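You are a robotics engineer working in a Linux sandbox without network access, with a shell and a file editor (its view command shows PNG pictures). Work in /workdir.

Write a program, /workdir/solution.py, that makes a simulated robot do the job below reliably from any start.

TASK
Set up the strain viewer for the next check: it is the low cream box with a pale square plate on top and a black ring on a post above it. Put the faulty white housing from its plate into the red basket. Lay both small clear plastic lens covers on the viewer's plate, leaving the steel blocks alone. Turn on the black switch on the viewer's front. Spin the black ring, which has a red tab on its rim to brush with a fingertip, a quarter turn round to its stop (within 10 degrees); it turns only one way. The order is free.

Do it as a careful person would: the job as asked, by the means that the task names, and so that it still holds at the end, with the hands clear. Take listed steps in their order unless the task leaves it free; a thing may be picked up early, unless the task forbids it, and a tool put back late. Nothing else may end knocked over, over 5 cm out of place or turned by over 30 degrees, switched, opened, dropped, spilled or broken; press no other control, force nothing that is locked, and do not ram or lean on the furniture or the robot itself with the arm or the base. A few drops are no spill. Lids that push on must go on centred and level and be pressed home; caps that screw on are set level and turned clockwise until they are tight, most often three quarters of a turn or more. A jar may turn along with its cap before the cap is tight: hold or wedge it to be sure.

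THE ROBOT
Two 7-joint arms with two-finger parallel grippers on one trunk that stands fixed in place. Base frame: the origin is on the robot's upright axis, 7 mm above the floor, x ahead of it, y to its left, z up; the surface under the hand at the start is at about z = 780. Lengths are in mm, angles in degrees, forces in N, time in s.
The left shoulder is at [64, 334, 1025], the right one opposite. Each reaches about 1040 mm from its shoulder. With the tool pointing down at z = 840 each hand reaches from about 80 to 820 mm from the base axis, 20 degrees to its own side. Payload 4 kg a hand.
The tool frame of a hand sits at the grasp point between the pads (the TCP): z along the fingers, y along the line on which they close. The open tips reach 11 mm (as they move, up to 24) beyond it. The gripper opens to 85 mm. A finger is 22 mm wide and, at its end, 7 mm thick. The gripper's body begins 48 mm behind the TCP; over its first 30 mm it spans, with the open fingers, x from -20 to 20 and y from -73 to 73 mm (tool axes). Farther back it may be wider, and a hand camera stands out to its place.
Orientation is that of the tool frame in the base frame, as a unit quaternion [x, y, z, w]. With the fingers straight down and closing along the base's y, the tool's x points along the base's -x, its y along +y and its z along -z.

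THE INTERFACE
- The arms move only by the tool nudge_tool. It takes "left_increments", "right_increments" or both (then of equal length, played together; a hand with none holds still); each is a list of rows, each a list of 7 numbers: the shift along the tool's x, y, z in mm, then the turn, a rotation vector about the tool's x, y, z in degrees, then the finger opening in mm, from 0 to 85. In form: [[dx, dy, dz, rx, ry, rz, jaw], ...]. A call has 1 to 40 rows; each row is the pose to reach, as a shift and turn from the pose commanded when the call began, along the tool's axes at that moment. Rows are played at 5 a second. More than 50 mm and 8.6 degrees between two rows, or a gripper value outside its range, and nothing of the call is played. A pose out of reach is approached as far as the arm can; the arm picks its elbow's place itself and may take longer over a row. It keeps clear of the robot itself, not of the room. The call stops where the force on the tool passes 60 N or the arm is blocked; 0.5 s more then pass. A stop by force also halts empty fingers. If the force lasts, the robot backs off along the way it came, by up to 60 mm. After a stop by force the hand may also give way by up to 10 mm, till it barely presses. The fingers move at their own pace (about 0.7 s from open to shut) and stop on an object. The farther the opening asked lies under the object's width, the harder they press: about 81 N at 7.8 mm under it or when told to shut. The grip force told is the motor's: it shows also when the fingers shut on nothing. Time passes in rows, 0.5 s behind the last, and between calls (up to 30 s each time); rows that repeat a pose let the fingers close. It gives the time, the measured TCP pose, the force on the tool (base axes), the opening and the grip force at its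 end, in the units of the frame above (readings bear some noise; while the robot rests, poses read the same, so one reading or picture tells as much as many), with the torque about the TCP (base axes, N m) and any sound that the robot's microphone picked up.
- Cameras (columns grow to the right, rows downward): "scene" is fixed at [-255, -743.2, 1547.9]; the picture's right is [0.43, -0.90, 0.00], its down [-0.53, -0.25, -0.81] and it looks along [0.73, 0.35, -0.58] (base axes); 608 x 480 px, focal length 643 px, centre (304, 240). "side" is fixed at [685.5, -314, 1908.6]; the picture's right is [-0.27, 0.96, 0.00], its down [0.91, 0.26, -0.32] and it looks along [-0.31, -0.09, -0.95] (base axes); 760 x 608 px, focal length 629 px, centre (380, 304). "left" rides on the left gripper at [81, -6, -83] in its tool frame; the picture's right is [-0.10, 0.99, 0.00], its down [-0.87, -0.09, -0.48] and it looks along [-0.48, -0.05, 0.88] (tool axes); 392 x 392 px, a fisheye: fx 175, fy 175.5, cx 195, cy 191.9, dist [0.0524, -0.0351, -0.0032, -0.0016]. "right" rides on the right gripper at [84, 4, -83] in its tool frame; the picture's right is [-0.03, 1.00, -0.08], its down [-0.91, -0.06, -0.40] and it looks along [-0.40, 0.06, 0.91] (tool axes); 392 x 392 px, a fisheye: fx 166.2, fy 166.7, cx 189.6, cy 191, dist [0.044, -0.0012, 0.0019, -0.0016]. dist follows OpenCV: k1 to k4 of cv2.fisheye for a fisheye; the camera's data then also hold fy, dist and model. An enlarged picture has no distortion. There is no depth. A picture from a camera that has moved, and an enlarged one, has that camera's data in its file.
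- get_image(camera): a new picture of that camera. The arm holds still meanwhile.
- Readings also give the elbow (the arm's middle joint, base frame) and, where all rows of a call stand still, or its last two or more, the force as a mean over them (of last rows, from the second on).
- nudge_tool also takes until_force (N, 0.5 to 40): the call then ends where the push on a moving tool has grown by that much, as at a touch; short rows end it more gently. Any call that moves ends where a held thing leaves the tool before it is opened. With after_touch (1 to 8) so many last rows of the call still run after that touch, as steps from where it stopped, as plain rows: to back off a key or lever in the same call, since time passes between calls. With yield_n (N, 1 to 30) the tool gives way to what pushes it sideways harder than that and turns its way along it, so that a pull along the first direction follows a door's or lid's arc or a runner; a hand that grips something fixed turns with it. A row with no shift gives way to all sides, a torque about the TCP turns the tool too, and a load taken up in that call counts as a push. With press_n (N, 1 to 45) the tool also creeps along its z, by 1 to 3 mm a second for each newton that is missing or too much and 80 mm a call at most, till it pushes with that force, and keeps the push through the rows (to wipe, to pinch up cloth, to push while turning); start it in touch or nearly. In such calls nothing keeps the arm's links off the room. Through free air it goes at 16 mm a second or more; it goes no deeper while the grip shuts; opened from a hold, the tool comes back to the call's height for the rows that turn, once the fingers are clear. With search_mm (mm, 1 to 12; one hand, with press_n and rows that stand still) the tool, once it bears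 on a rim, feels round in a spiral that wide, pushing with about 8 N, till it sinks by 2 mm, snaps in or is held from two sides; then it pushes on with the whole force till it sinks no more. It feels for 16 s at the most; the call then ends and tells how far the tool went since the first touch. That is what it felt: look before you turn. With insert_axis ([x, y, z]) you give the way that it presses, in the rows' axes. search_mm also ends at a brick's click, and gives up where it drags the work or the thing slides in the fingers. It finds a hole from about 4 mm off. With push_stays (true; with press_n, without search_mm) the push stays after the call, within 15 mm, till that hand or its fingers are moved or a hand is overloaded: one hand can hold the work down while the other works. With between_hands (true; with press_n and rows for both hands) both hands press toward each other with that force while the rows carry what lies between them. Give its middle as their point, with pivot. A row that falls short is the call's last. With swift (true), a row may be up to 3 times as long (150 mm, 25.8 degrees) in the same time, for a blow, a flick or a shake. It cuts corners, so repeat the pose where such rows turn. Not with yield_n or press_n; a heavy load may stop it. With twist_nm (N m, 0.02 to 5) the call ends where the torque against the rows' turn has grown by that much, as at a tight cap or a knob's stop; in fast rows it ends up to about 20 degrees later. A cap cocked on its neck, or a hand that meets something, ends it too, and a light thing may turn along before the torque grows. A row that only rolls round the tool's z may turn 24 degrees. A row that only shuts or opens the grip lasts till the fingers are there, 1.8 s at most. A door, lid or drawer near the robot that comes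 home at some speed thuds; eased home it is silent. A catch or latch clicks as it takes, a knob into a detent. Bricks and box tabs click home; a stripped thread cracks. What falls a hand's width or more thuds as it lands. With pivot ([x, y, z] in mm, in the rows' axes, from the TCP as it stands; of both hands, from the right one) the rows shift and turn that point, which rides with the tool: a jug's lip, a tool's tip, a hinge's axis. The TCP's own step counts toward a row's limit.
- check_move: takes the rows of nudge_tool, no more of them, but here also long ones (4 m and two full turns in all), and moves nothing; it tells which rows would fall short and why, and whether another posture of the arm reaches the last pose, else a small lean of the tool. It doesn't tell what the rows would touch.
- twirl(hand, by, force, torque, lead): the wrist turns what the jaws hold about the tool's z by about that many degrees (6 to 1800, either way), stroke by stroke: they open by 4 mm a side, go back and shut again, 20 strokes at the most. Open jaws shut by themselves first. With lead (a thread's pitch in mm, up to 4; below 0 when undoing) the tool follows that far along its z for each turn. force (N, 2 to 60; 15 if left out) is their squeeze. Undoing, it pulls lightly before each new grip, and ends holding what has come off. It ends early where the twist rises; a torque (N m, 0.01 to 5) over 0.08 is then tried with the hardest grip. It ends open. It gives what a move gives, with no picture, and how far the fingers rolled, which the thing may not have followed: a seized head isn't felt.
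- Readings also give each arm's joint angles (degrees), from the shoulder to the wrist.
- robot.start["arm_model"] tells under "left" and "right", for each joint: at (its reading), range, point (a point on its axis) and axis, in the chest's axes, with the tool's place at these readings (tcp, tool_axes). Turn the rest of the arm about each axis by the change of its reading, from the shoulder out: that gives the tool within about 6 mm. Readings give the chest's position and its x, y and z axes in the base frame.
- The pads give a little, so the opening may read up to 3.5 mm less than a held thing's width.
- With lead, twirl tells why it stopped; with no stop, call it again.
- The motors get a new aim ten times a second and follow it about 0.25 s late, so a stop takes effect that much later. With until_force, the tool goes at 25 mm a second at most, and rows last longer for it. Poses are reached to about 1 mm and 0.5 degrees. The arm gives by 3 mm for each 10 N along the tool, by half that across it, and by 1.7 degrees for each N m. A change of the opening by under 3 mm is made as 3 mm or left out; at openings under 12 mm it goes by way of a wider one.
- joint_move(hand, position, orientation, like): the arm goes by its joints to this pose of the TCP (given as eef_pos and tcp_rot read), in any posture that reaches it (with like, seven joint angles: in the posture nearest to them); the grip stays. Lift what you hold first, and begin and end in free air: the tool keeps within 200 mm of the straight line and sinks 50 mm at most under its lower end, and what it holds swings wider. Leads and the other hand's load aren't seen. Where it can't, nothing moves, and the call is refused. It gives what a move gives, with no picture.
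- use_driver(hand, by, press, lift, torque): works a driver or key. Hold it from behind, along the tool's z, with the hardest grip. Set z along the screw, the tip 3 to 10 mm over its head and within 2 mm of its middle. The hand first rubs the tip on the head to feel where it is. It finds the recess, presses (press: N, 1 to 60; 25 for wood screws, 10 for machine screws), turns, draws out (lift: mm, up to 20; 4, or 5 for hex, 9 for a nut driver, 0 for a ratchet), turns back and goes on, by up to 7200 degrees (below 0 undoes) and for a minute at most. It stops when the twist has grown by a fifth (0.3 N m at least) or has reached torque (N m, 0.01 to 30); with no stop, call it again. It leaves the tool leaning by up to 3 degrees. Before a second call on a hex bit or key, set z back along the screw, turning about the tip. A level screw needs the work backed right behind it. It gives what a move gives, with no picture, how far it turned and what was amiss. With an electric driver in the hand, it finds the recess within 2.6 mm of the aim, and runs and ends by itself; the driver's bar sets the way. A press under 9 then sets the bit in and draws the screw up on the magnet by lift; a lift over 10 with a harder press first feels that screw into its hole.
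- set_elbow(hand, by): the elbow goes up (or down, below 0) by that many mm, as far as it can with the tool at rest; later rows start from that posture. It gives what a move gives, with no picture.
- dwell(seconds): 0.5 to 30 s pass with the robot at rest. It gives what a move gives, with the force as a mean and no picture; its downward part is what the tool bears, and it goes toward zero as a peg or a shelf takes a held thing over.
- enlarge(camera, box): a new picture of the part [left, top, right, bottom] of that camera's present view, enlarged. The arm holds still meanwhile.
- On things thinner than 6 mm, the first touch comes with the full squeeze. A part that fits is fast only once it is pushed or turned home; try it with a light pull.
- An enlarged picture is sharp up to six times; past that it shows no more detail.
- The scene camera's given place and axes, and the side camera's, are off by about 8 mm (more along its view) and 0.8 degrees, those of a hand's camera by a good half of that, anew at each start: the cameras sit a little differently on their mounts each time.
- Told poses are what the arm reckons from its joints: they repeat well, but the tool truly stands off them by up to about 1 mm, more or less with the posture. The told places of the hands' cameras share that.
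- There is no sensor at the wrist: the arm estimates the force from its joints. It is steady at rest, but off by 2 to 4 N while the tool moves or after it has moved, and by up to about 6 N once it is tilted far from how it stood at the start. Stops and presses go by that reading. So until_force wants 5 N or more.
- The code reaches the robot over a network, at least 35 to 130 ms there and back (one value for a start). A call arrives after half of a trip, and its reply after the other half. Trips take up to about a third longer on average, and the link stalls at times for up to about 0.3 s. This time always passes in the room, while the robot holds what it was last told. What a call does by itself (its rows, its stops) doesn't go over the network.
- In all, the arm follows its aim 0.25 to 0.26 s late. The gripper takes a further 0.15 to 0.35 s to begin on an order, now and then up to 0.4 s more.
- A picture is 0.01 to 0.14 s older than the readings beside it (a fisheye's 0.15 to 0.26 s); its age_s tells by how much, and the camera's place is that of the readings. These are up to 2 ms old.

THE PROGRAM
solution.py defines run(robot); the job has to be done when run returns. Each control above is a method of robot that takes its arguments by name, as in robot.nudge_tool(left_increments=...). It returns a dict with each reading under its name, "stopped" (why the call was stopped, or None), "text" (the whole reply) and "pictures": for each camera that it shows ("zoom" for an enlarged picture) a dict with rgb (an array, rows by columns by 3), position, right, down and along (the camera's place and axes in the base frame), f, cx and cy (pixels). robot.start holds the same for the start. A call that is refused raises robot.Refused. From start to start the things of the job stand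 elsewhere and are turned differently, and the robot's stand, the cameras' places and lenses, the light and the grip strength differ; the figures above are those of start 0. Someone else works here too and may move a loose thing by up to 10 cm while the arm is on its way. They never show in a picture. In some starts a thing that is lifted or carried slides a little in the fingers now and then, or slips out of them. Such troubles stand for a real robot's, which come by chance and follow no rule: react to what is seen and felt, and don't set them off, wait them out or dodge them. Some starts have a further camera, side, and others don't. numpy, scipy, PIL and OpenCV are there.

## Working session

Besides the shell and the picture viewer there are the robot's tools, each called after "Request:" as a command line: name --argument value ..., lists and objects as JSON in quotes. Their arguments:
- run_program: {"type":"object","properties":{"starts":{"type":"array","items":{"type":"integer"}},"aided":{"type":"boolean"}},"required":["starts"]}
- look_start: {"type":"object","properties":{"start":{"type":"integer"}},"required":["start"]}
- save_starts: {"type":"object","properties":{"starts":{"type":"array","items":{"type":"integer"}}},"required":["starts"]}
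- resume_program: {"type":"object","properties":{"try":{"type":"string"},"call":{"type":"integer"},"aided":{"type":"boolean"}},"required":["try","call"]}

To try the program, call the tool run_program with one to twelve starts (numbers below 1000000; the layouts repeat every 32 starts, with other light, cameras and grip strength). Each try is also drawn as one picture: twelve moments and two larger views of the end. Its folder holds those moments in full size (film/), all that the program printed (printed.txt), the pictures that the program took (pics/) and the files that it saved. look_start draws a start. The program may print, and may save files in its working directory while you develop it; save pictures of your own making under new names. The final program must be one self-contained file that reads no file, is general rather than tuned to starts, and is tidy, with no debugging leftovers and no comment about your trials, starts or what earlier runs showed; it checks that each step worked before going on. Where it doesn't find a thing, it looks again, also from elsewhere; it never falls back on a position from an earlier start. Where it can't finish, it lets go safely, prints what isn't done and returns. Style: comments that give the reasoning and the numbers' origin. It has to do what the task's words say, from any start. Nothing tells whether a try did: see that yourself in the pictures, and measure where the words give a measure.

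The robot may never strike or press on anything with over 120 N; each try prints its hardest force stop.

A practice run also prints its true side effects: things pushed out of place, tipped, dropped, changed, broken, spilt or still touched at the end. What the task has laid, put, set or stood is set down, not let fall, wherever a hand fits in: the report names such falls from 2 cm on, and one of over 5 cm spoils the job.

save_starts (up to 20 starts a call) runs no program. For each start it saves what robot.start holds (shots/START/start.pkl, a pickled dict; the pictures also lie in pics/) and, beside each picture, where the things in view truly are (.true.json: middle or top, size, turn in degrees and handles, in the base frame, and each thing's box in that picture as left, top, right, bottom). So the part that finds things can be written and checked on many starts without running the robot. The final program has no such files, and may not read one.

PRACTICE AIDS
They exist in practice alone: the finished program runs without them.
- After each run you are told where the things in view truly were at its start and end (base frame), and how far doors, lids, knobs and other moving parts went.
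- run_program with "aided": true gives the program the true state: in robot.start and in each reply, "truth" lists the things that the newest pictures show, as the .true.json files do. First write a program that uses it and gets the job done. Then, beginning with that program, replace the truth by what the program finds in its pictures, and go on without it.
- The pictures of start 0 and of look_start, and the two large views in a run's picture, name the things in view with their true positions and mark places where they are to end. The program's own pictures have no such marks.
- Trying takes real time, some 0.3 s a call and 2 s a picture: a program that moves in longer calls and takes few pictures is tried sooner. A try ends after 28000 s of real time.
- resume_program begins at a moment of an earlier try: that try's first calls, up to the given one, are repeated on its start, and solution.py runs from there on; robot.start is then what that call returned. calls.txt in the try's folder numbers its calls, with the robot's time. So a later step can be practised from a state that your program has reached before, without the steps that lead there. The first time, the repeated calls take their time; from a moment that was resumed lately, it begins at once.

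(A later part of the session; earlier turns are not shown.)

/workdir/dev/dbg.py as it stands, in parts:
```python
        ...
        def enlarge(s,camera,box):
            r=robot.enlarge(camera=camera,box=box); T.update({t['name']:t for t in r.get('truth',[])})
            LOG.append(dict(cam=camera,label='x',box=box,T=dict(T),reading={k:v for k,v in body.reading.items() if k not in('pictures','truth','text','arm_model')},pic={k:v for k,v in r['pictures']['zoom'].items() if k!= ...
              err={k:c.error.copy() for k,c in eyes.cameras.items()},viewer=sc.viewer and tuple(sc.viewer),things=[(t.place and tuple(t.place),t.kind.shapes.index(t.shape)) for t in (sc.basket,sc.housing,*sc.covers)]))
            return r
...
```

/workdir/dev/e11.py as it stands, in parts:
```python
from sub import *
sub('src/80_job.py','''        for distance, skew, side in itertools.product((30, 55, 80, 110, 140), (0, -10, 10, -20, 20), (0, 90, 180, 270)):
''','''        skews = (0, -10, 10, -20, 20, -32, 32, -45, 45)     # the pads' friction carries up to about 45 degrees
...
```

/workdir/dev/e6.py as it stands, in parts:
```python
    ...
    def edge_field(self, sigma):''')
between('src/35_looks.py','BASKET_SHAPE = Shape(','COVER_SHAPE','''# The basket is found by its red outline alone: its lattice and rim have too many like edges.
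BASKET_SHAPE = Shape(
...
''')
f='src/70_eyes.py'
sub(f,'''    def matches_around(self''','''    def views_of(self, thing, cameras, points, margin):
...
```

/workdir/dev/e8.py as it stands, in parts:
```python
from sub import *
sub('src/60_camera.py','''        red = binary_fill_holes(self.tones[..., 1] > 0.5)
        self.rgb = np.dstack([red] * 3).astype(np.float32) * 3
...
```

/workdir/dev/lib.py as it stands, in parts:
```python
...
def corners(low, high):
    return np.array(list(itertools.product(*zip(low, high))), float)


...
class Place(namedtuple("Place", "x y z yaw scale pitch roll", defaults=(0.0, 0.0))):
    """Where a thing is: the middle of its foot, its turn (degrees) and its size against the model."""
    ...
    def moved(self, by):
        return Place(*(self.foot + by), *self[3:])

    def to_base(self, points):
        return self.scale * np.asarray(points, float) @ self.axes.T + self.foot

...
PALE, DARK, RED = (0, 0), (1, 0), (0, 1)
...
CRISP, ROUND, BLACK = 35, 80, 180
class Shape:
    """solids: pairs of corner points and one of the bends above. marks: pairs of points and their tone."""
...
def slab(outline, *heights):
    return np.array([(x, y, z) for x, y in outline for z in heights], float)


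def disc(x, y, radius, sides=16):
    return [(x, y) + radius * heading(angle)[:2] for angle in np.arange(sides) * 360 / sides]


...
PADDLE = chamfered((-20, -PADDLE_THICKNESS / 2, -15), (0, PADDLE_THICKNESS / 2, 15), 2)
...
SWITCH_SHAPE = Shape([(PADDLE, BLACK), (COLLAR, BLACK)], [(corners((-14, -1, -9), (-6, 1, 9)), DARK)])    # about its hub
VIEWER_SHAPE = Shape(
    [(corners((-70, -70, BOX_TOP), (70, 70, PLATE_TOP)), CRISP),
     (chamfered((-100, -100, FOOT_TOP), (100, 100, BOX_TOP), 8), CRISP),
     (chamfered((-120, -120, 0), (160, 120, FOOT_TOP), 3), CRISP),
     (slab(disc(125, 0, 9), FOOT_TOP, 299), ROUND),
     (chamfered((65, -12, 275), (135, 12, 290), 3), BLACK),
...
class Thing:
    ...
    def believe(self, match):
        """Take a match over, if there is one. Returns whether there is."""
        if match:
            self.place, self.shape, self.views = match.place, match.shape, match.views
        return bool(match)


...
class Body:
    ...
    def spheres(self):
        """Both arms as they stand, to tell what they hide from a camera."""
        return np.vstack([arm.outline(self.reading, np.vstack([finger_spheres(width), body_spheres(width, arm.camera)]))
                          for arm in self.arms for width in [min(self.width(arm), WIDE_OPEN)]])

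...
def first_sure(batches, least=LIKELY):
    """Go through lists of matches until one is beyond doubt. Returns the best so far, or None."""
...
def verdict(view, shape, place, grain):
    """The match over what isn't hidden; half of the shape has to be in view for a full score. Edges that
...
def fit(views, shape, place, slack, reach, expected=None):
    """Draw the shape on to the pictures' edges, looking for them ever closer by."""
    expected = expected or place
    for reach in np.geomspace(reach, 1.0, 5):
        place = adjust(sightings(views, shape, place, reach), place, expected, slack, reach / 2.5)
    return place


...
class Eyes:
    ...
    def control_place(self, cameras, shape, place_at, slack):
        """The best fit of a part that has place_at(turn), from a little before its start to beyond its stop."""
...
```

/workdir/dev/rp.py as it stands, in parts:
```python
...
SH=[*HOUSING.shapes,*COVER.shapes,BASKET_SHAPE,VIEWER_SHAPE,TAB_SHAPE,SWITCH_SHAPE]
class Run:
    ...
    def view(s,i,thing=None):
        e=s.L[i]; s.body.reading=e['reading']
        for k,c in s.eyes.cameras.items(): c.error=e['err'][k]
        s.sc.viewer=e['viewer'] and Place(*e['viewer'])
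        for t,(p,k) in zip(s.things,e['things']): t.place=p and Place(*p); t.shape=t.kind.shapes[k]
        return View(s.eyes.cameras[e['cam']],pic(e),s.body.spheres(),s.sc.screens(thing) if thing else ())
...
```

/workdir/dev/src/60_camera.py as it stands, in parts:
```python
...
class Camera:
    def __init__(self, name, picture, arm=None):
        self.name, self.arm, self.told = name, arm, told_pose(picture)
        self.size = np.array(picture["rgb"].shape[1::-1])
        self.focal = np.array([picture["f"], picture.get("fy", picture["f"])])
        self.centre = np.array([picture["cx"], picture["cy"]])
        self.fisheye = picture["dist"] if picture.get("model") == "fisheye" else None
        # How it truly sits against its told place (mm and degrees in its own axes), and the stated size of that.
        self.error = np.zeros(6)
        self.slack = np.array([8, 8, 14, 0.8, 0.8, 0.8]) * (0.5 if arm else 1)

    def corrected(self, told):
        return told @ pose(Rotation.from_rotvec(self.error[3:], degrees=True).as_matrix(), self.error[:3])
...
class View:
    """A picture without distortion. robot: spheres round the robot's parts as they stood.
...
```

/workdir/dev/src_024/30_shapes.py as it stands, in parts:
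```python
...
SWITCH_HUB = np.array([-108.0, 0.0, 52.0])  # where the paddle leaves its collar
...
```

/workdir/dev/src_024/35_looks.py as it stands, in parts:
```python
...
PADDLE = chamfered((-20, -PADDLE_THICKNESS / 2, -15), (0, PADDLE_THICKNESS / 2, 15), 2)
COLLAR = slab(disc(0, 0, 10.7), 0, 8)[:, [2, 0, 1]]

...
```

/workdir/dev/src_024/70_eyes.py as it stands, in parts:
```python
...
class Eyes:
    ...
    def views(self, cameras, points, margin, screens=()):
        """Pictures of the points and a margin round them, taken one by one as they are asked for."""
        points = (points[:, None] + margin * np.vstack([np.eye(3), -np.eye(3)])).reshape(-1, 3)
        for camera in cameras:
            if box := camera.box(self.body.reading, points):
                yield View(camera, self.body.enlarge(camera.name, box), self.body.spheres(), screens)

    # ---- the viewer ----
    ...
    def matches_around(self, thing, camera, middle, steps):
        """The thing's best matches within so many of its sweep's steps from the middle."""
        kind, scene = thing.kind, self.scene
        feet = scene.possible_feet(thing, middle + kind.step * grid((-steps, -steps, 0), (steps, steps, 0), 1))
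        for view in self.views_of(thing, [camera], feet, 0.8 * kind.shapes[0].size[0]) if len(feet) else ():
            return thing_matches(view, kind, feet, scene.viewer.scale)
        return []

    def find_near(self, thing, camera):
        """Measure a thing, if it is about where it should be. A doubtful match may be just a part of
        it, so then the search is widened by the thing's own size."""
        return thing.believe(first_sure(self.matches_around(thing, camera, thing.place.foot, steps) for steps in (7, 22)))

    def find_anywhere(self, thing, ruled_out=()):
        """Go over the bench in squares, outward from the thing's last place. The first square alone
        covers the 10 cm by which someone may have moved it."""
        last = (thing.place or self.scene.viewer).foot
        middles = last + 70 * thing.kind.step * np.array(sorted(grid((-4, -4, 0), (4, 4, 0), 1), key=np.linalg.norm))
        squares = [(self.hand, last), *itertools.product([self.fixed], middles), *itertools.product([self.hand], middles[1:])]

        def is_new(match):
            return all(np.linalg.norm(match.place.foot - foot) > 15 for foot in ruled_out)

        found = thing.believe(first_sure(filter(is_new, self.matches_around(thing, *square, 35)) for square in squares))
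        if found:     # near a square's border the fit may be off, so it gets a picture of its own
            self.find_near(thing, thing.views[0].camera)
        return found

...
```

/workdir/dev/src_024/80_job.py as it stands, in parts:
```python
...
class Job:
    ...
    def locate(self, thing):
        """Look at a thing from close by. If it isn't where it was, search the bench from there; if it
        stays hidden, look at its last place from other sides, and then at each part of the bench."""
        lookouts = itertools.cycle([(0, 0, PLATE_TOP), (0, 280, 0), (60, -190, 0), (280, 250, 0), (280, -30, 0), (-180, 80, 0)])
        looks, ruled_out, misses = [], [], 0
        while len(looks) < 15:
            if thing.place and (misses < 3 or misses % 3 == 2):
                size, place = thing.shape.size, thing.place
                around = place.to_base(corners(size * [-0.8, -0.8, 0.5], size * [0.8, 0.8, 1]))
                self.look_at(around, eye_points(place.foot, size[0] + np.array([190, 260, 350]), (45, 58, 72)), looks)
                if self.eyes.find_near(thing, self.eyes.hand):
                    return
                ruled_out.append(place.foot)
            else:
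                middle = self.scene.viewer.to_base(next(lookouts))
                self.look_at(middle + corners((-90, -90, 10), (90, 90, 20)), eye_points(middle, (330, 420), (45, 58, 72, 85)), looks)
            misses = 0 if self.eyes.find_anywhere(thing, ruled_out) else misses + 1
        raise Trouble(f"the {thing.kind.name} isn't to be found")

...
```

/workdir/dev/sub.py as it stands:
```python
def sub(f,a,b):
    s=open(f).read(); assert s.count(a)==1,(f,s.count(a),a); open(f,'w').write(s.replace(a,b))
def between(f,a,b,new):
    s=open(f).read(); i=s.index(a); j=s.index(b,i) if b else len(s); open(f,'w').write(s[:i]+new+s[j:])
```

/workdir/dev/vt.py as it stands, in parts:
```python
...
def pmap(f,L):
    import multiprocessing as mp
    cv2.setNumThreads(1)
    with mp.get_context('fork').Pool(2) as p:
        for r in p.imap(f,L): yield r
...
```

```bash
cd /workdir/dev && export OMP_NUM_THREADS=1 OPENBLAS_NUM_THREADS=1 && cat > e.py <<'E'
from sub import *
sub('src/60_camera.py','''        self.slack = np.array([8, 8, 14, 0.8, 0.8, 0.8]) * (0.5 if arm else 1)
''','''        self.slack = np.array([8, 8, 14, 0.8, 0.8, 0.8]) * (0.5 if arm else 1)
        self.dazzled = False     # whether so much of its last picture was burnt out that pale parts may vanish
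''')
sub('src/70_eyes.py','''                yield View(camera, self.body.enlarge(camera.name, box), self.body.spheres(), screens)
''','''                picture = self.body.enlarge(camera.name, box)
                camera.dazzled = (picture["rgb"].min(2) > 250).mean() > 0.25
                yield View(camera, picture, self.body.spheres(), screens)
''')
between('src/70_eyes.py','    def find_near(','    def find_anywhere(','''    def find_near(self, thing, camera):
        """Measure a thing, if it is about where it should be. A doubtful match may be just a part of
        it, so then the search is widened by the thing's own size. The fixed camera helps a dazzled one out."""
        def batches():
            for steps in (7, 22):
                yield self.matches_around(thing, camera, thing.place.foot, steps)
                if camera.dazzled and camera is not self.fixed:
                    yield self.matches_around(thing, self.fixed, thing.place.foot, steps)

        return thing.believe(first_sure(batches()))

''')
sub('src/80_job.py','''                ruled_out.append(place.foot)
''','''                if not self.eyes.hand.dazzled:
                    ruled_out.append(place.foot)
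''')
E
python3 e.py && ./build.sh dbg.py && grep -h switch_turn /workdir/runs/024_*/trace.txt /dev/null | wc -l; for d in /workdir/runs/024_*; do echo $(basename $d) $(grep switch_turn $d/trace.txt | grep -v None | cut -d' ' -f2,4,7- | sed 's/ cpu.*//'); done
```

```text
57
024_start131 #118 -0.1 [0.62] #121 89.9 [0.38] #124 89.8 [0.39]
024_start135 #78 -0.2 [0.65] #79 90.2 [0.65] #81 90.2 [0.66]
024_start142 #185 -0.0 [0.73] #186 89.4 [0.74] #189 89.5 [0.76]
024_start143 #2925 -0.1 [0.69] #2927 90.3 [0.48] #2929 90.3 [0.48]
024_start150 #71 -0.0 [0.6] #73 90.2 [0.52] #75 90.2 [0.41]
024_start153 #96 0.1 [0.58] #97 90.5 [0.64] #99 90.1 [0.65]
024_start154 #63 0.1 [0.63] #66 90.1 [0.42] #69 90.1 [0.42]
024_start155 #173 1.0 [0.59] #174 90.2 [0.59] #177 90.0 [0.62]
024_start156 #95 0.0 [0.62] #96 90.0 [0.71] #98 90.0 [0.71]
024_start157 #116 -0.0 [0.66] #117 90.2 [0.68] #120 90.4 [0.69]
024_start158 #74 0.1 [0.63] #83 90.1 [0.7] #86 89.9 [0.71]
024_start159 #104 -0.0 [0.68] #109 113.2 [0.37] #112 112.6 [0.38]
```

```bash
cd /workdir/dev && export OMP_NUM_THREADS=1 OPENBLAS_NUM_THREADS=1 && grep -c dazzled lib.py && python3 rp.py 024_start159:104,109 024_start131:118,121 024_start158:77,80 024_start154:66 024_start150:75
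```

```text
5
```

View /workdir/dev/m1.png

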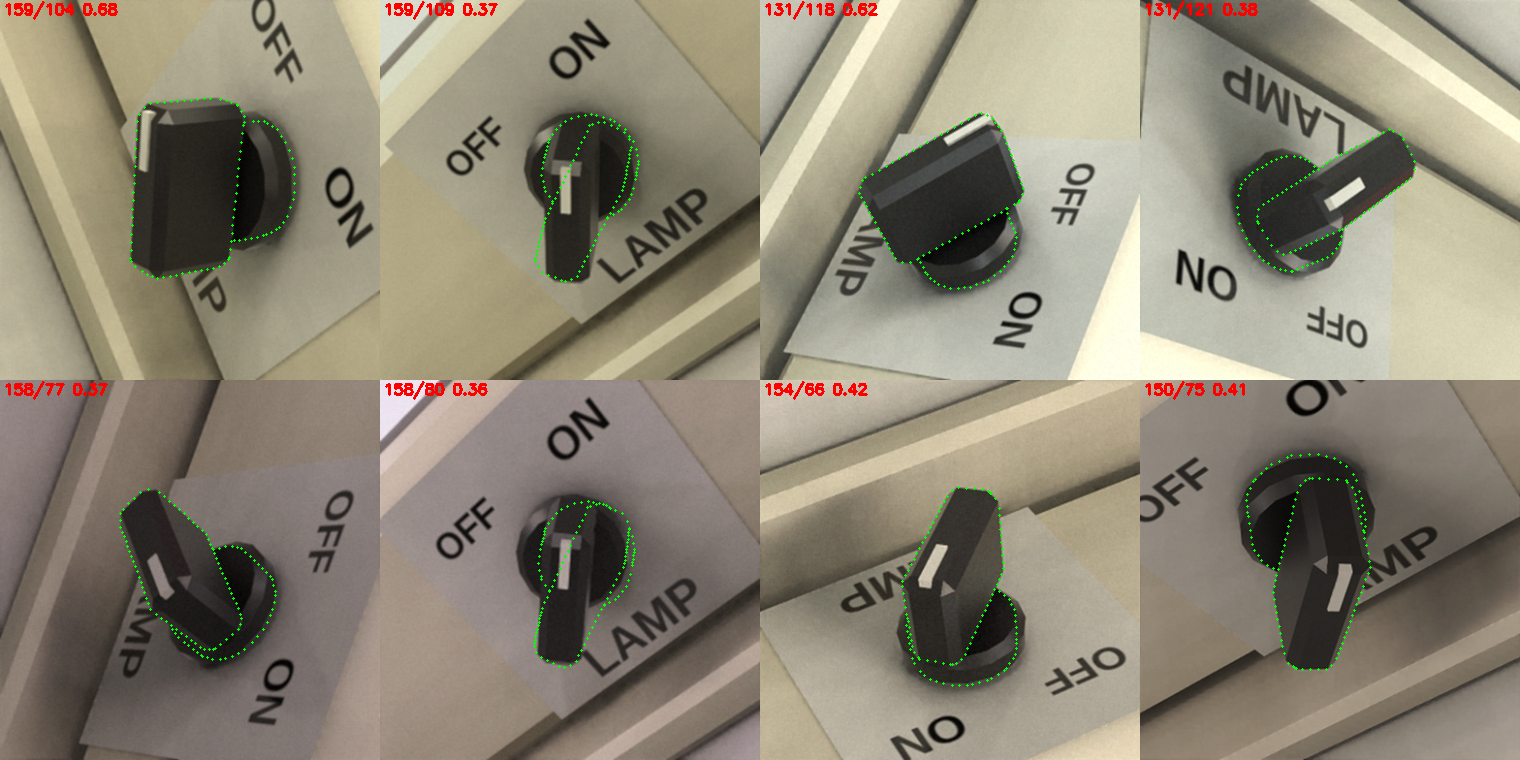

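```bash
cd /workdir/dev && export OMP_NUM_THREADS=1 OPENBLAS_NUM_THREADS=1 && grep -n -i "switch\|collar\|paddle" src/30_shapes.py src/50_strokes.py | head -30; cat > sw.py <<'E'
from rp import *
from scipy.optimize import minimize
D=[]
for d in sorted(glob.glob('/workdir/runs/01[5-8]_*')+glob.glob('/workdir/runs/024_*')):
    run=d.split('/')[-1]
    try: r=Run(run)
    except Exception: continue
    last=None
    for i,e in enumerate(r.L):
        b=e.get('best')
        if b and SH[b[1]] is SWITCH_SHAPE and 'file' in e:
            r=Run(run) if last is not None else r
            v=r.view(i); V=r.sc.viewer; v.screens=[(VIEWER_SHAPE,V)]
            if last is not None and np.linalg.norm(last-v.eye)<2: continue
            last=v.eye; turn=0 if b[2][6]<0 else 90
            D.append((run,i,v,Place(*V.to_base(SWITCH_HUB),V.yaw,V.scale,0,turn-45),b[0]))
print(len(D))
def shape(p):
    R0,R1,x1,x0,x2=p
    C=np.vstack([slab(disc(0,0,R1),x0),slab(disc(0,0,R0),x1,x2)])[:,[2,0,1]]
    return Shape([(PADDLE,BLACK),(C,BLACK)],[(corners((-14,-1,-9),(-6,1,9)),DARK)])
def ev(p):
    s=shape(p); M=[verdict(v,s,fit([v],s,pl,(2,2,2,0,0,0,15),2,pl),.4) for _,_,v,pl,_ in D]
    return np.array([(m.score,m.place.roll-d[3].roll) for m,d in zip(M,D)])
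if __name__=='__main__':
  P=[(10.7,10.7,1,0,8)]+[(R0,R1,x1,x0,x2) for R0 in (11.5,12,12.5) for R1,x1,x0 in ((R0,1,0),(R0-2,2,0),(R0-2,4,2),(R0-1,3,2)) for x2 in (6,8)]
  for p,A in zip(P,pmap(ev,P)): print(p,np.percentile(A[:,0],[0,10,50]),np.abs(A[:,1]).max().round(1))
E
python3 sw.py
```

```text
src/30_shapes.py:13:SWITCH_HUB = np.array([-108.0, 0.0, 52.0])  # where the paddle leaves its collar
src/30_shapes.py:14:PADDLE_THICKNESS = 10.0
src/30_shapes.py:29:    ("switch", (-129, -14, 38), (-100, 14, 66), 0),
src/50_strokes.py:125:SWITCH_OPENING = 50.0     # the idle finger then stays well clear of the 30 mm paddle
src/50_strokes.py:128:def switch_strokes(viewer, turn, beyond):
src/50_strokes.py:129:    """Push the paddle's upper end over with one pad, from turn to some degrees beyond ON.
src/50_strokes.py:130:    A gripped paddle would swing the wrist through 440 mm, which the arm often can't follow; this way
src/50_strokes.py:131:    the hand keeps its attitude. slant is the fingers' angle from the switch's axis, cant the pad's
src/50_strokes.py:132:    angle from the upright; the paddle goes from 45 degrees left of the upright to 45 right."""
src/50_strokes.py:143:        # The pad's inner corner stays 2 mm off the collar. The point that bears lies further along
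src/50_strokes.py:144:        # the tip's edge, where that leaves the paddle, 18 mm out from the collar.
src/50_strokes.py:146:        to_tcp = (run - PAD_HALF) * edge - tip_reach(SWITCH_OPENING) * z + SWITCH_OPENING / 2 * ahead
src/50_strokes.py:147:        hub = viewer.to_base(SWITCH_HUB) - (2 + run * sin) * axis
src/50_strokes.py:151:            # While the paddle leans toward the pad, its end bears on the pad's face; the tip reaches
src/50_strokes.py:152:            # well past it, or it would ride up on the end. Later the tip bears on the paddle's face,
src/50_strokes.py:154:            end = hub + scale * (14 * along - PADDLE_THICKNESS / 2 * normal)
src/50_strokes.py:162:def faces_switch(viewer, eye):
src/50_strokes.py:163:    """Whether the eye is within 50 degrees of the switch's axis."""
src/50_strokes.py:164:    return unit(viewer.to_model(eye) - SWITCH_HUB)[0] < -0.64
83
(10.7, 10.7, 1, 0, 8) [0.37 0.46 0.65] 2.2
(11.5, 11.5, 1, 0, 6) [0.38 0.45 0.6 ] 1.6
(11.5, 11.5, 1, 0, 8) [0.4  0.46 0.63] 0.8
(11.5, 9.5, 2, 0, 6) [0.35 0.44 0.58] 2.6
(11.5, 9.5, 2, 0, 8) [0.36 0.43 0.6 ] 2.3
(11.5, 9.5, 4, 2, 6) [0.31 0.45 0.57] 2.5
(11.5, 9.5, 4, 2, 8) [0.39 0.45 0.61] 2.3
(11.5, 10.5, 3, 2, 6) [0.35 0.45 0.58] 2.5
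(11.5, 10.5, 3, 2, 8) [0.38 0.44 0.6 ] 2.3
(12, 12, 1, 0, 6) [0.39 0.52 0.68] 1.2
(12, 12, 1, 0, 8) [0.44 0.48 0.68] 1.3
(12, 10, 2, 0, 6) [0.33 0.49 0.69] 1.4
(12, 10, 2, 0, 8) [0.37 0.47 0.67] 2.5
(12, 10, 4, 2, 6) [0.38 0.5  0.68] 1.5
(12, 10, 4, 2, 8) [0.3  0.47 0.65] 0.8
(12, 11, 3, 2, 6) [0.37 0.48 0.68] 1.5
(12, 11, 3, 2, 8) [0.32 0.46 0.66] 2.2
(12.5, 12.5, 1, 0, 6) [0.4  0.53 0.72] 0.6
(12.5, 12.5, 1, 0, 8) [0.38 0.5  0.69] 0.7
(12.5, 10.5, 2, 0, 6) [0.42 0.54 0.73] 0.7
(12.5, 10.5, 2, 0, 8) [0.43 0.53 0.69] 0.6
(12.5, 10.5, 4, 2, 6) [0.37 0.5  0.7 ] 0.7
(12.5, 10.5, 4, 2, 8) [0.33 0.47 0.64] 1.0
(12.5, 11.5, 3, 2, 6) [0.32 0.51 0.71] 0.7
(12.5, 11.5, 3, 2, 8) [0.37 0.47 0.67] 1.0
```

```bash
cd /workdir/dev && export OMP_NUM_THREADS=1 OPENBLAS_NUM_THREADS=1 && cat > sw2.py <<'E'
from sw import *
P=[(R0,R0-dr,x0+dx,x0,x2) for R0 in (12.4,12.7,13) for dr,dx in ((0,1),(2,2),(2.5,2.5)) for x0 in (-1,0,1) for x2 in (5,6,7)]
Z=[(A[:,0].mean(),p,np.percentile(A[:,0],[0,10,50]),np.abs(A[:,1]).max().round(1)) for p,A in zip(P,pmap(ev,P))]
for z in sorted(Z,key=lambda z:-z[0])[:8]: print(z)
E
python3 sw2.py
```

```text
83
(np.float64(0.7008670978922138), (12.4, 12.4, 2, 1, 6), array([0.47, 0.57, 0.73]), np.float64(0.6))
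(np.float64(0.7002223931981736), (12.4, 10.4, 1, -1, 6), array([0.46, 0.56, 0.72]), np.float64(0.7))
(np.float64(0.6997013326003432), (12.4, 9.9, 1.5, -1, 6), array([0.46, 0.56, 0.72]), np.float64(0.9))
(np.float64(0.6974018390077212), (12.7, 10.7, 2, 0, 5), array([0.48, 0.56, 0.71]), np.float64(0.9))
(np.float64(0.6965048781637455), (12.7, 10.2, 1.5, -1, 5), array([0.49, 0.56, 0.7 ]), np.float64(0.8))
(np.float64(0.694936478943472), (12.4, 10.4, 2, 0, 6), array([0.4 , 0.54, 0.73]), np.float64(0.7))
(np.float64(0.694034553965041), (12.7, 12.7, 2, 1, 5), array([0.47, 0.55, 0.71]), np.float64(0.6))
(np.float64(0.6931180818014451), (12.7, 10.7, 1, -1, 5), array([0.47, 0.55, 0.71]), np.float64(0.8))
```

```bash
cd /workdir/dev && export OMP_NUM_THREADS=1 OPENBLAS_NUM_THREADS=1 && cat > e.py <<'E'
from sub import *
sub('src/35_looks.py','slab(disc(0, 0, 10.7), 0, 8)','slab(disc(0, 0, 12.4), 1, 6)')
E
python3 e.py && ./build.sh dbg.py && cat > sw3.py <<'E'
from sw import *
def one(k):
    run,i,v,pl,s0=D[k]; r=Run(run); r.view(i); out=[]
    for d in ((0,0,0),(1.5,1.5,-1.5)):
        r.eyes.views=lambda *a:[v]
        hub=pl._replace(roll=0).moved(d)
        p=r.eyes.control_place([],SWITCH_SHAPE,lambda t:hub._replace(roll=t-45),(2,2,2,0,0,0,15))
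        out+=[verdict(v,SWITCH_SHAPE,p,.4).score,p.roll-pl.roll] if p else [0,0]
    return out
A=np.array(list(pmap(one,range(len(D))))); print(np.percentile(A,[0,5,50,95,100],axis=0))
E
python3 sw3.py; grep -B3 -A3 -E "dq (56|99)" /workdir/runs/024_start1{43,59}/trace.txt | cut -c1-200; cat src/20_arm.py | sed -n 1,152p
```

```text
83
[[ 0.47 -1.13  0.46 -1.11]
 [ 0.53 -0.4   0.51 -0.54]
 [ 0.73  0.02  0.74  0.1 ]
 [ 0.81  0.53  0.81  0.67]
 [ 0.83  0.59  0.83  0.99]]
/workdir/runs/024_start143/trace.txt-0 #1 find_viewer True  [0.66] cpu 7
/workdir/runs/024_start143/trace.txt-18 #3 measure_viewer True right [ 277.3 -719.1  890.9  185.5] 1.080  cam [-0.  -0.   0.  -0.2  0.2 -0.1] [0.4] cpu 1
/workdir/runs/024_start143/trace.txt-33 #3   ! joint_move None F [0.3, -2.1, 0.3] w 85.3 dq 8 []
/workdir/runs/024_start143/trace.txt:48 #3   ! joint_move None F [2.4, -3.3, -1.0] w 85.3 dq 56 []
/workdir/runs/024_start143/trace.txt-54 #5 measure_viewer True right [ 278.  -724.5  882.1  185.7] 1.108  cam [-0.1 -1.3 -5.  -0.   0.3 -0.2] [0.57] cpu 0
/workdir/runs/024_start143/trace.txt-61 #7 measure_viewer True right [ 277.7 -725.9  884.1  185.6] 1.095  cam [ 0.5 -3.7  0.  -0.1  0.4 -0.1] [0.51] cpu 0
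/workdir/runs/024_start143/trace.txt-61 #9 measure_viewer True scene [ 277.8 -725.9  887.5  185.6] 1.074  cam [  0.1   1.4 -19.2   0.8  -0.1  -1. ] [0.66] cpu 1
--
/workdir/runs/024_start159/trace.txt-0 #1 find_viewer True  [0.64] cpu 7
/workdir/runs/024_start159/trace.txt-10 #1   ! joint_move None F [-2.1, 2.3, -1.0] w 85.1 dq 9 []
/workdir/runs/024_start159/trace.txt-21 #1 refused joint_move the robot refused a move (it found no way there; nothing moved)
/workdir/runs/024_start159/trace.txt:25 #1   ! joint_move None F [0.5, 3.1, -2.2] w 85.1 dq 99 []
/workdir/runs/024_start159/trace.txt-25 #1 refused joint_move the robot refused a move (it found no way there; nothing moved)
/workdir/runs/024_start159/trace.txt-27 #1   ! joint_move None F [-0.1, 3.7, -0.7] w 85.1 dq 104 []
/workdir/runs/024_start159/trace.txt-27 #1 refused joint_move the robot refused a move (it found no way there; nothing moved)
# ----------------------------------------------------------------------------------------------
# The arm: kinematics from robot.start["arm_model"], and its outline as spheres.
# ----------------------------------------------------------------------------------------------

PAD_HALF = 11.0       # half of a finger's 22 mm
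WIDE_OPEN = 85.0
# The whole hand and wrist in a few generous spheres: rows of x, y, z, radius in the tool frame.
HAND_BULK = np.array([(0, 0, -15, 65), (0, 0, -70, 75), (40, 0, -130, 80), (0, 0, -220, 50), (0, 0, -300, 65)], float)


def tip_reach(opening):
    """How far the tips stand beyond the TCP. The fingers swing on 57 mm links, which gives the
    stated 11 mm when open and 24 mm when shut."""
    return np.sqrt(57.15 ** 2 - (opening / 2 - 5.5) ** 2) - 32.5


def finger_spheres(opening):
    """The pads and their backing, true to size."""
    tip, y = tip_reach(opening), opening / 2
    one = [(x, y + 3.5, tip - back, 3.5) for x in (-8, 8) for back in (3, 12, 22, 33)]
    one += [(0, y + 3.5, tip - 3, 3.5)] + [(0, y + 7, tip - back, 7) for back in (11, 22, 33)]
    return np.vstack([one, np.array(one) * [1, -1, 1, 1]])


def body_spheres(opening, camera):
    """The rest of the hand, read off pictures of it and made about 2 mm too large."""
    tip, y = tip_reach(opening), opening / 2
    outer, crank = np.array([y + 25, tip - 51]), np.array([56 + opening / 12, -63 - opening / 3.6])
    side = [(x, y + 7.5, tip - 46, 9) for x in (-8, 8)]                                   # knuckles
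    side += [(x, *(outer + t * (crank - outer)), 10) for x in (-6, 6) for t in (0, 0.5, 1)]  # outer links
    side += [(0, y / 2 + 10, tip / 2 - 63, 20), (0, 22, -82, 22)]                         # palm
    side += [(*(26 * heading(a))[:2], -113, 15) for a in (22, 67, 113, 158)]              # the body's rim
    side += [(-46, 14, z, 11) for z in (-90, -112)]                 # box on the side away from the camera
    side += [(x, y, -151, 16) for x, y in ((42, 35), (62, 35), (62, 12))]    # white module behind the camera
    middle = [(0, 0, z, 40) for z in range(-130, -221, -18)] + [(-40, 0, -101, 16), (55, 0, -115, 12)]
    cube = apply(camera, list(itertools.product((-7, 7), (-7, 7), (-23, -9))))     # 26 mm, behind the lens
    return np.vstack([side, np.array(side) * [1, -1, 1, 1], middle, np.column_stack([cube, np.full(8, 9.5)])])


class Arm:
    """Joint angles are in radians here; every method works on many postures at once."""

    def __init__(self, hand, start):
        model = start["arm_model"][hand]
        chest = pose(np.transpose(start["chest axes"]), start["chest position"])
        self.hand = hand
        self.at = np.radians(model["at"])
        self.low, self.high = np.radians(model["range"]).T
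        self.points = apply(chest, model["point"])
        self.axes = unit(np.array(model["axis"]) @ chest[:3, :3].T)
        tool_axes = Rotation.from_matrix(np.transpose(model["tool_axes"])).as_matrix()
        self.tool = chest @ pose(tool_axes, model["tcp"])
        # With all joints at zero the arm stands straight up and its axes lie along z and y in turn.
        tool, points, axes = (a[0] for a in self.forward(np.zeros(7)))
        self.signs = np.sign(axes[:, 1] + axes[:, 2])
        self.zero_axes = tool[:3, :3]
        self.shoulder = np.array([*points[0, :2], points[1, 2]])
        self.upper, self.fore, self.wrist = np.diff([*points[1::2, 2], tool[2, 3]])
        self.camera = np.linalg.inv(self.read_pose(start)) @ told_pose(start["pictures"][hand])

    def read_pose(self, reading):
        axes = Rotation.from_quat(reading[self.hand + "_tcp_rot"]).as_matrix()
        return pose(axes, reading[self.hand + "_eef_pos"])

    def read_joints(self, reading):
        return np.radians(reading[self.hand + "_joint angles"])

    def forward(self, q):
        """The tool's pose, and each joint's point and axis."""
        q = np.atleast_2d(q) - self.at
        points, axes = np.empty((2, len(q), 7, 3))
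        turned, shift = np.tile(np.eye(3), (len(q), 1, 1)), np.zeros((len(q), 3))
        for i in range(7):
            points[:, i], axes[:, i] = turned @ self.points[i] + shift, turned @ self.axes[i]
            k, angle = np.cross(np.eye(3), self.axes[i]), q[:, i, None, None]
            turned = turned @ (np.eye(3) + np.sin(angle) * k + (1 - np.cos(angle)) * (k @ k))
            shift = points[:, i] - turned @ self.points[i]
        return pose(turned, shift) @ self.tool, points, axes

    def follow(self, q, goals, rounds=4):
        """The postures that reach the goals with the least joint motion, and whether they do.
        Turns are weighed by the hand's length, 300 mm."""
        for round_ in range(rounds + 1):
            tool, points, axes = self.forward(q)
            turn = np.cross(tool[:, :3, :3], goals[:, :3, :3], axis=1).sum(2) / 2
            error = np.hstack([goals[:, :3, 3] - tool[:, :3, 3], 300 * turn])
            if round_ == rounds:
                return q, np.linalg.norm(error, axis=1) < 2.0
            effect = np.concatenate([np.cross(axes, tool[:, None, :3, 3] - points), 300 * axes], axis=2)
            normal = effect.transpose(0, 2, 1) @ effect + 25 * np.eye(6)
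            q = q + np.clip((effect @ np.linalg.solve(normal, error[..., None]))[..., 0], -0.5, 0.5)

    def slack(self, q):
        """Degrees left to the nearest joint limit."""
        return np.degrees(np.minimum(q - self.low, self.high - q).min(-1))

    def wrist_offset(self, goals):
        return goals[..., :3, 3] - self.wrist * goals[..., :3, 2] - self.shoulder

    def may_reach(self, goals):
        """The elbow's limit of 145 degrees keeps the wrist some 245 mm from the shoulder."""
        distance = np.linalg.norm(self.wrist_offset(goals), axis=-1)
        return (distance > 250) & (distance < self.upper + self.fore - 3)

    def postures(self, goals):
        """All ways to reach each goal: the elbow swung round in steps, the shoulder and the wrist
        flipped or not. The closed form leaves out the links' small offsets; follow() adds them."""
        swings = np.radians(np.arange(-90, 91, 22.5))
        index = np.repeat(np.arange(len(goals)), len(swings))
        swing = np.tile(swings, len(goals))[:, None]
        offset = self.wrist_offset(goals[index])
        distance, way = np.linalg.norm(offset, axis=1, keepdims=True), unit(offset)
        along = (distance ** 2 + self.upper ** 2 - self.fore ** 2) / (2 * distance)
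        up = unit(EZ - way * way[:, 2:])
        out = np.cos(swing) * up + np.sin(swing) * np.cross(way, up)
        elbow = way * along + out * np.sqrt(np.maximum(self.upper ** 2 - along ** 2, 1))
        upper, fore = unit(elbow), unit(offset - elbow)
        hinge = unit(np.cross(upper, fore)) * self.signs[3]
        bend = np.arccos(np.clip((upper * fore).sum(1), -1, 1)) * self.signs[3]

        def ball_joint(m):
            angles = np.column_stack([np.arctan2(m[:, 1, 2], m[:, 0, 2]), np.arccos(np.clip(m[:, 2, 2], -1, 1)),
                                      np.arctan2(m[:, 2, 1], -m[:, 2, 0])])
            return angles, angles * [1, -1, 1] + [np.pi, 0, np.pi]

        shoulders = ball_joint(np.stack([np.cross(hinge, upper), hinge, upper], axis=2))
        to_fore = np.stack([np.cross(hinge, fore), hinge, fore], axis=1)
        wrists = ball_joint(to_fore @ goals[index, :3, :3] @ self.zero_axes.T)
        q = np.vstack([np.column_stack([s, bend, w]) for s in shoulders for w in wrists]) * self.signs
        q, index = (q + np.pi) % (2 * np.pi) - np.pi, np.tile(index, 4)
        inside = self.slack(q) > 0
        return q[inside], index[inside]

    def link_spheres(self, tool, points, axes):
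        """Centres and radii along the upper arm, the forearm and the wrist. The links are 90 mm
        thick, more at the hinges; the radii allow for an elbow that picks its own place."""
        shoulder, elbow, wrist = points[:, 1], points[:, 3], points[:, 5]
        spheres = [(shoulder + t * (elbow - shoulder), 62) for t in (0.2, 0.4, 0.6, 0.8)]
        spheres += [(elbow + side * axes[:, 3], 70) for side in (-30, 30)]
        spheres += [(elbow + t * (wrist - elbow), 60) for t in (0.22, 0.42, 0.62, 0.82)]
        spheres += [(wrist + side * axes[:, 5], 55) for side in (-25, 25)]
        spheres += [(wrist + ahead * tool[:, :3, 2], radius) for ahead, radius in ((35, 60), (65, 50))]
        return np.stack([s[0] for s in spheres], axis=1), np.array([s[1] for s in spheres], float)

    def outline(self, reading, hand=HAND_BULK):
        """The whole arm as it stands, as rows of x, y, z, radius in the base frame."""
        hand = np.column_stack([apply(self.read_pose(reading), hand[:, :3]), hand[:, 3]])
        centres, radii = self.link_spheres(*self.forward(self.read_joints(reading)))
        column = [(*(self.shoulder - down * EZ), 65) for down in (0, 80, 160, 240)]
        return np.vstack([column, np.column_stack([centres[0], radii]), hand])
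```

```bash
cd /workdir/dev && sed -n 1,16p /workdir/runs/024_start159/trace.txt | cut -c1-170; sed -n 1,22p /workdir/runs/024_start159/calls.txt | cut -c1-330; cat /workdir/runs/024_start159/printed.txt; cat src/40_plan.py
```

```text
0 #1 find_viewer True  [0.64] cpu 7
10 #1   ! joint_move None F [-2.1, 2.3, -1.0] w 85.1 dq 9 []
21 #1 refused joint_move the robot refused a move (it found no way there; nothing moved)
25 #1   ! joint_move None F [0.5, 3.1, -2.2] w 85.1 dq 99 []
25 #1 refused joint_move the robot refused a move (it found no way there; nothing moved)
27 #1   ! joint_move None F [-0.1, 3.7, -0.7] w 85.1 dq 104 []
27 #1 refused joint_move the robot refused a move (it found no way there; nothing moved)
28 #1   ! joint_move None F [0.9, 2.6, -2.6] w 85.1 dq 105 []
37 #1   ! joint_move None F [1.8, 2.4, -1.0] w 85.1 dq 50 []
50 #3 measure_viewer True right [ 457.8 -558.8  788.    -1.4] 0.962  cam [-0.   0.   0.   0.1  0.1 -0. ] [0.7] cpu 1
56 #5 measure_viewer True right [ 460.  -552.9  784.1   -1.3] 0.966  cam [ 2.7  4.7  2.5 -0.   0.2 -0.1] [0.7] cpu 0
65 #7 measure_viewer True right [ 458.  -553.1  786.1   -1.2] 0.960  cam [ 2.9  3.9  3.3 -0.   0.3 -0.2] [0.69] cpu 0
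65 #9 measure_viewer True scene [ 458.  -553.1  786.8   -1.2] 0.956  cam [ 2.9 -0.5 -1.5 -0.1  0.3 -0.4] [0.74] cpu 1
65 #20 find_near True bask at [-188.1  411.7    0.1] yaw 88 sh 0 [0.82] cpu 0
65 #20 find_anywhere True bask at [-188.1  411.7    0.1] yaw 88 sh 0 [0.04, 0.78, 0.82] cpu 2
65 #22 find_near True hous at [ -1.5 -32.5  91.9] yaw 209 sh 0 [0.53] cpu 1
1 0.1 s enlarge
2 3.3 s enlarge
3 9.8 s joint_move
4 11.7 s joint_move
5 14.8 s joint_move
6 17.2 s joint_move
7 18.8 s joint_move
8 20.6 s joint_move
9 25.3 s joint_move
10 26.9 s joint_move
11 28.0 s joint_move
12 36.8 s joint_move
13 41.2 s joint_move
14 43.7 s joint_move
15 46.4 s joint_move
16 48.8 s joint_move
17 49.9 s dwell
18 49.9 s enlarge
19 50.0 s enlarge
20 55.4 s joint_move
21 56.4 s dwell
22 56.5 s enlarge
The strain viewer is set up.
# ----------------------------------------------------------------------------------------------
# Planning: clearances, postures for a stroke of the tool, and ways through free air.
# ----------------------------------------------------------------------------------------------

NO_LOAD = np.zeros((0, 4))
WORK_GAP = 1.5       # least gap during a slow stroke, over the 2 mm in the hand's outline
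JOINT_LEVERS = np.array([1, 1, 0.7, 0.7, 0.3, 0.3, 0.1])     # about how far each joint's turn moves the hand

# A stroke is a short row of tool poses that begins in free air. cost ranks it among its rivals.
Stroke = namedtuple("Stroke", "poses cost")
Option = namedtuple("Option", "stroke first last cost")     # with the postures at its two ends
Route = namedtuple("Route", "postures cost")


class Room:
    """Upright blocks with rounded edges, and the idle arm. groups: pairs of a place and blocks in its
    frame; these are grown by the doubt about where they are."""

    def __init__(self, groups, doubt, idle_arm):
        rows, self.names = [], []
        for place, blocks, grown in [(*group, doubt) for group in groups] + [(Place(0, 0, 0, 0, 1), STAND, 0)]:
            for name, low, high, radius in blocks:
                low, high = np.array(low, float), np.array(high, float)
                half = place.scale * ((high - low) / 2 - [radius, radius, 0]) + grown * EZ
                rows.append([*place.to_base((low + high) / 2), *heading(place.yaw)[:2], *half, place.scale * radius + grown])
                self.names.append(name)
        for x, y, z, radius in idle_arm:
            rows.append([x, y, z, 1, 0, 0, 0, radius + 20, radius + 20])
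            self.names.append("idle arm")
        self.rows = np.array(rows, np.float32)

    @staticmethod
    def distances(points, rows):
        x, y, z, cos, sin, half_x, half_y, half_z, radius = rows.T
        points = points.astype(np.float32)
        dx, dy = points[:, :1] - x, points[:, 1:2] - y

        def corner(a, b):
            return np.sqrt(np.maximum(a, 0) ** 2 + np.maximum(b, 0) ** 2) + np.minimum(np.maximum(a, b), 0)

        flat = corner(np.abs(cos * dx + sin * dy) - half_x, np.abs(cos * dy - sin * dx) - half_y) - radius
        return corner(flat, np.abs(points[:, 2:] - z) - half_z)

    def gap(self, centres, radii, touching=()):
        """For each set of spheres, the least gap to the blocks not named in touching, up to 60 mm.
        A block that is far from a ball round all the spheres is left out, for speed."""
        rows = self.rows[[name not in touching for name in self.names]]
        out = np.full(len(centres), 60.0)
        for i in range(0, len(centres), 64):
            part = centres[i:i + 64]
            middle = part.mean(1)
            size = (np.linalg.norm(part - middle[:, None], axis=2) + radii).max()
            near = rows[self.distances(middle, rows).min(0) < size + 60]
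            if len(near):
                gaps = self.distances(part.reshape(-1, 3), near).min(1).reshape(len(part), -1) - radii
                out[i:i + 64] = np.minimum(gaps.min(1), 60.0)
        return out

    def open_to(self, eye, points):
        """Which of the points can be seen from the eye. Rays are tested every 12 mm over the 700 mm
        next to the points; beyond that they have left everything that is tall."""
        points = np.atleast_2d(points)
        length = np.linalg.norm(eye - points, axis=1)[:, None, None]
        rays = points[:, None] + unit(eye - points)[:, None] * np.minimum(np.arange(15, 700, 12)[:, None], length)
        return self.gap(rays, np.zeros(1), ("stand", "thing", "target")) > 0


def carried(tools, spheres):
    return spheres[:, :3] @ tools[:, :3, :3].transpose(0, 2, 1) + tools[:, None, :3, 3]


class Planner:
    """Plans for one arm with a given opening and load (spheres in the tool frame).
    tried: the last poses of earlier strokes."""

    def __init__(self, arm, room, opening, load=NO_LOAD, tried=()):
        self.arm, self.room, self.load, self.tried = arm, room, load, tried
        self.fingers, self.body = finger_spheres(opening), body_spheres(opening, arm.camera)

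    def hand_gaps(self, tools, touching=(), loaded=True):
        """The gaps of the fingers with the load, and of the hand's body. The fingers and the load may
        come up to the blocks named in touching. The block named target is the load before it is taken."""
        tips = self.room.gap(carried(tools, self.fingers), self.fingers[:, 3], touching)
        if loaded and len(self.load):
            tips = np.minimum(tips, self.room.gap(carried(tools, self.load), self.load[:, 3], (*touching, "target")))
        return tips, self.room.gap(carried(tools, self.body), self.body[:, 3])

    def arm_gaps(self, q):
        """The links against the room, and the hand against the arm's own upper arm and column."""
        tools, points, axes = self.arm.forward(q)
        gaps = [self.room.gap(*self.arm.link_spheres(tools, points, axes))]
        hand, shoulder = carried(tools, HAND_BULK), points[:, None, 1]
        for link in (points[:, None, 3] - shoulder, -285 * EZ):
            along = np.clip(((hand - shoulder) * link).sum(-1) / (link * link).sum(-1), 0, 1)
            apart = np.linalg.norm(hand - shoulder - along[..., None] * link, axis=2) - HAND_BULK[:, 3] - 75
            gaps.append(apart.min(1))
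        return gaps

    def gaps(self, q):
        """For each posture: the fingers with the load, the hand's body, and the three of arm_gaps."""
        return np.column_stack([*self.hand_gaps(self.arm.forward(q)[0]), *self.arm_gaps(q)])

    def gap_between(self, poses, touching):
        """The hand's least gap between the poses of a stroke, where the viewer's thin lead may lie."""
        tools = np.linspace(poses[:-1], poses[1:], 5)[1:-1].reshape(-1, 4, 4)
        return np.min(self.hand_gaps(tools, touching, loaded=False), initial=np.inf)

    def options(self, strokes, touching=(), least=WORK_GAP, most=60):
        """The postures in which the best strokes can be made, cheapest first. Narrow gaps, joints
        near their limits and joints that have to race all add to a stroke's own cost. So does being
        within some 20 degrees and 30 mm of an earlier stroke: a second try is made another way."""
        strokes = [s for s in strokes if self.arm.may_reach(np.array(s.poses)).all()]
        if not strokes:
            return []
        poses = np.array([s.poses for s in strokes])
        # At the last pose a load rests where it lies or is to lie, so its own gap doesn't count.
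        gaps = np.array([self.hand_gaps(poses[:, i], touching if i else (), i == 0 or i < poses.shape[1] - 1)
                         for i in range(poses.shape[1])])
        gaps = np.vstack([gaps.min(0), gaps[0].min(0) - 6])     # tips, body, and the beginning in free air
        cost = np.array([s.cost for s in strokes]) + np.array([6, 12, 8]) @ (1 / (np.maximum(gaps, 0) + 2))
        cost += 4 * sum(np.exp(-(((poses[:, -1] - old) / (0.5, 0.5, 0.5, 30)) ** 2).sum((1, 2))) for old in self.tried)
        clear = (i for i in np.argsort(cost) if gaps[:, i].min() >= least and self.gap_between(poses[i], touching) >= least)
        chosen = np.fromiter(itertools.islice(clear, most), int)
        if not len(chosen):
            return []
        q, index = self.arm.postures(poses[chosen, 0])
        index, trail = chosen[index], np.zeros((len(q), 0, 7))
        for i in range(poses.shape[1]):
            q, reached = self.arm.follow(q, poses[index, i])
            good = reached & (self.arm.slack(q) > 3)
            q, index, trail = q[good], index[good], np.concatenate([trail, q[:, None]], axis=1)[good]
        if not len(q):
            return []
        checked = trail[:, sorted({*range(0, trail.shape[1], 2), trail.shape[1] - 1})]
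        arm_gap = np.min(self.arm_gaps(checked.reshape(-1, 7)), axis=0).reshape(len(q), -1).min(1)
        race = np.degrees(np.abs(np.diff(trail, axis=1)).max(axis=(1, 2), initial=0))
        cost = cost[index] + 12 / (np.maximum(arm_gap, 0) + 4) + 12 / self.arm.slack(trail).min(1) + (race / 25) ** 2
        return [Option(strokes[index[i]], trail[i, 0], trail[i, -1], cost[i])
                for i in np.argsort(cost) if arm_gap[i] >= least and race[i] < 45]

    def way_points(self, way, spread, draw):
        """Random postures round a way. With a load they are drawn in the room, so that the load stays
        near its track while the hand swings round it."""
        def along(rows, t):
            return np.column_stack([np.interp(t, np.linspace(0, 1, len(rows)), column) for column in rows.T])

        count = 400
        t, spread = draw.uniform(-0.1, 1.1, count), spread * draw.uniform(0.2, 1.2, (count, 1))
        via = along(way, t)
        if len(self.load):
            track = self.arm.forward(way)[0][:, :3, 3]
            points = along(track, t + draw.normal(0, spread[:, 0])) + draw.normal(0, spread * (120, 120, 80))
            turns = Rotation.from_rotvec(draw.normal(0, spread * (0.4, 0.4, 1.6))).as_matrix()
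            via = self.arm.follow(via, pose(turns @ self.arm.forward(via)[0][:, :3, :3], points), 8)[0]
        else:
            via = via + draw.normal(0, spread * np.ones(7))
        return np.clip(via, self.arm.low + 0.1, self.arm.high - 0.1)

    def route(self, start, goal, wanted, toll=None):
        """Postures from start to goal with straight legs in joint space that keep the wanted gap, and
        the way's cost; or None. Way points are drawn round the straight line, ever wider, and each is
        joined to the best way so far and to its neighbours. toll(tools) prices the time spent at
        tool poses; with one, the first way found is bettered in further rounds."""
        nodes = ends = np.array([start, goal])
        end_gaps = self.gaps(ends)

        def prices(a, b):
            rates, size = np.ones(len(a)), np.abs(b - a).max(1)
            for spacing in (12, 1.2):     # a quick sieve first; 1.2 degrees are at most 20 mm at the hand
                legs = np.flatnonzero(np.isfinite(rates))
                if not len(legs):
                    break
                counts = (np.degrees(size[legs]) / spacing).astype(int) + 3
                q = np.vstack([np.linspace(a[leg], b[leg], count) for leg, count in zip(legs, counts)])
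                # Near an end that is itself closer to something, the gap only has to grow.
                away = np.degrees(np.abs(q[:, None] - ends).max(2))
                need = np.minimum((end_gaps - 3 + wanted * away[..., None] / 40).min(1), wanted)
                rate = np.where((self.gaps(q) >= need).all(1), 1.0, np.inf)
                if toll:
                    rate += toll(self.arm.forward(q)[0])
                rates[legs] = np.add.reduceat(rate, np.cumsum(counts) - counts) / counts
            return rates * (size + 0.3 * np.linalg.norm(b - a, axis=1) + 0.25)     # the last for the halt

        net, draw = np.full((2, 2), prices(ends[:1], ends[1:])[0]), np.random.default_rng(0)
        way, widening, narrowing = [0, 1], iter(np.linspace(0.2, 1.2, 12)), iter((0.6, 0.4, 0.3, 0.2, 0.1) if toll else ())
        while True:
            costs, following = dijkstra(net, directed=False, indices=1, return_predecessors=True)
            found = np.isfinite(costs[0])
            if found:
                way = [0]
                while way[-1] != 1:
                    way.append(following[way[-1]])
            spread = next(narrowing if found else widening, None)
            if not spread:
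                return Route(list(nodes[way]), costs[0]) if found else None
            via = self.way_points(nodes[way], spread, draw)
            via = via[self.gaps(via).min(1) >= wanted][:70]
            new, nodes = np.arange(len(via)) + len(nodes), np.vstack([nodes, via])
            apart = np.linalg.norm((via[:, None] - nodes) * JOINT_LEVERS, axis=2)
            apart[:, way], apart[np.arange(len(via)), new] = 0, np.inf
            i, j = (index.ravel() for index in np.broadcast_arrays(new[:, None], np.argsort(apart)[:, :len(way) + 3]))
            net = np.pad(net, (0, len(via)), constant_values=np.inf)
            net[i, j] = prices(nodes[i], nodes[j])
```

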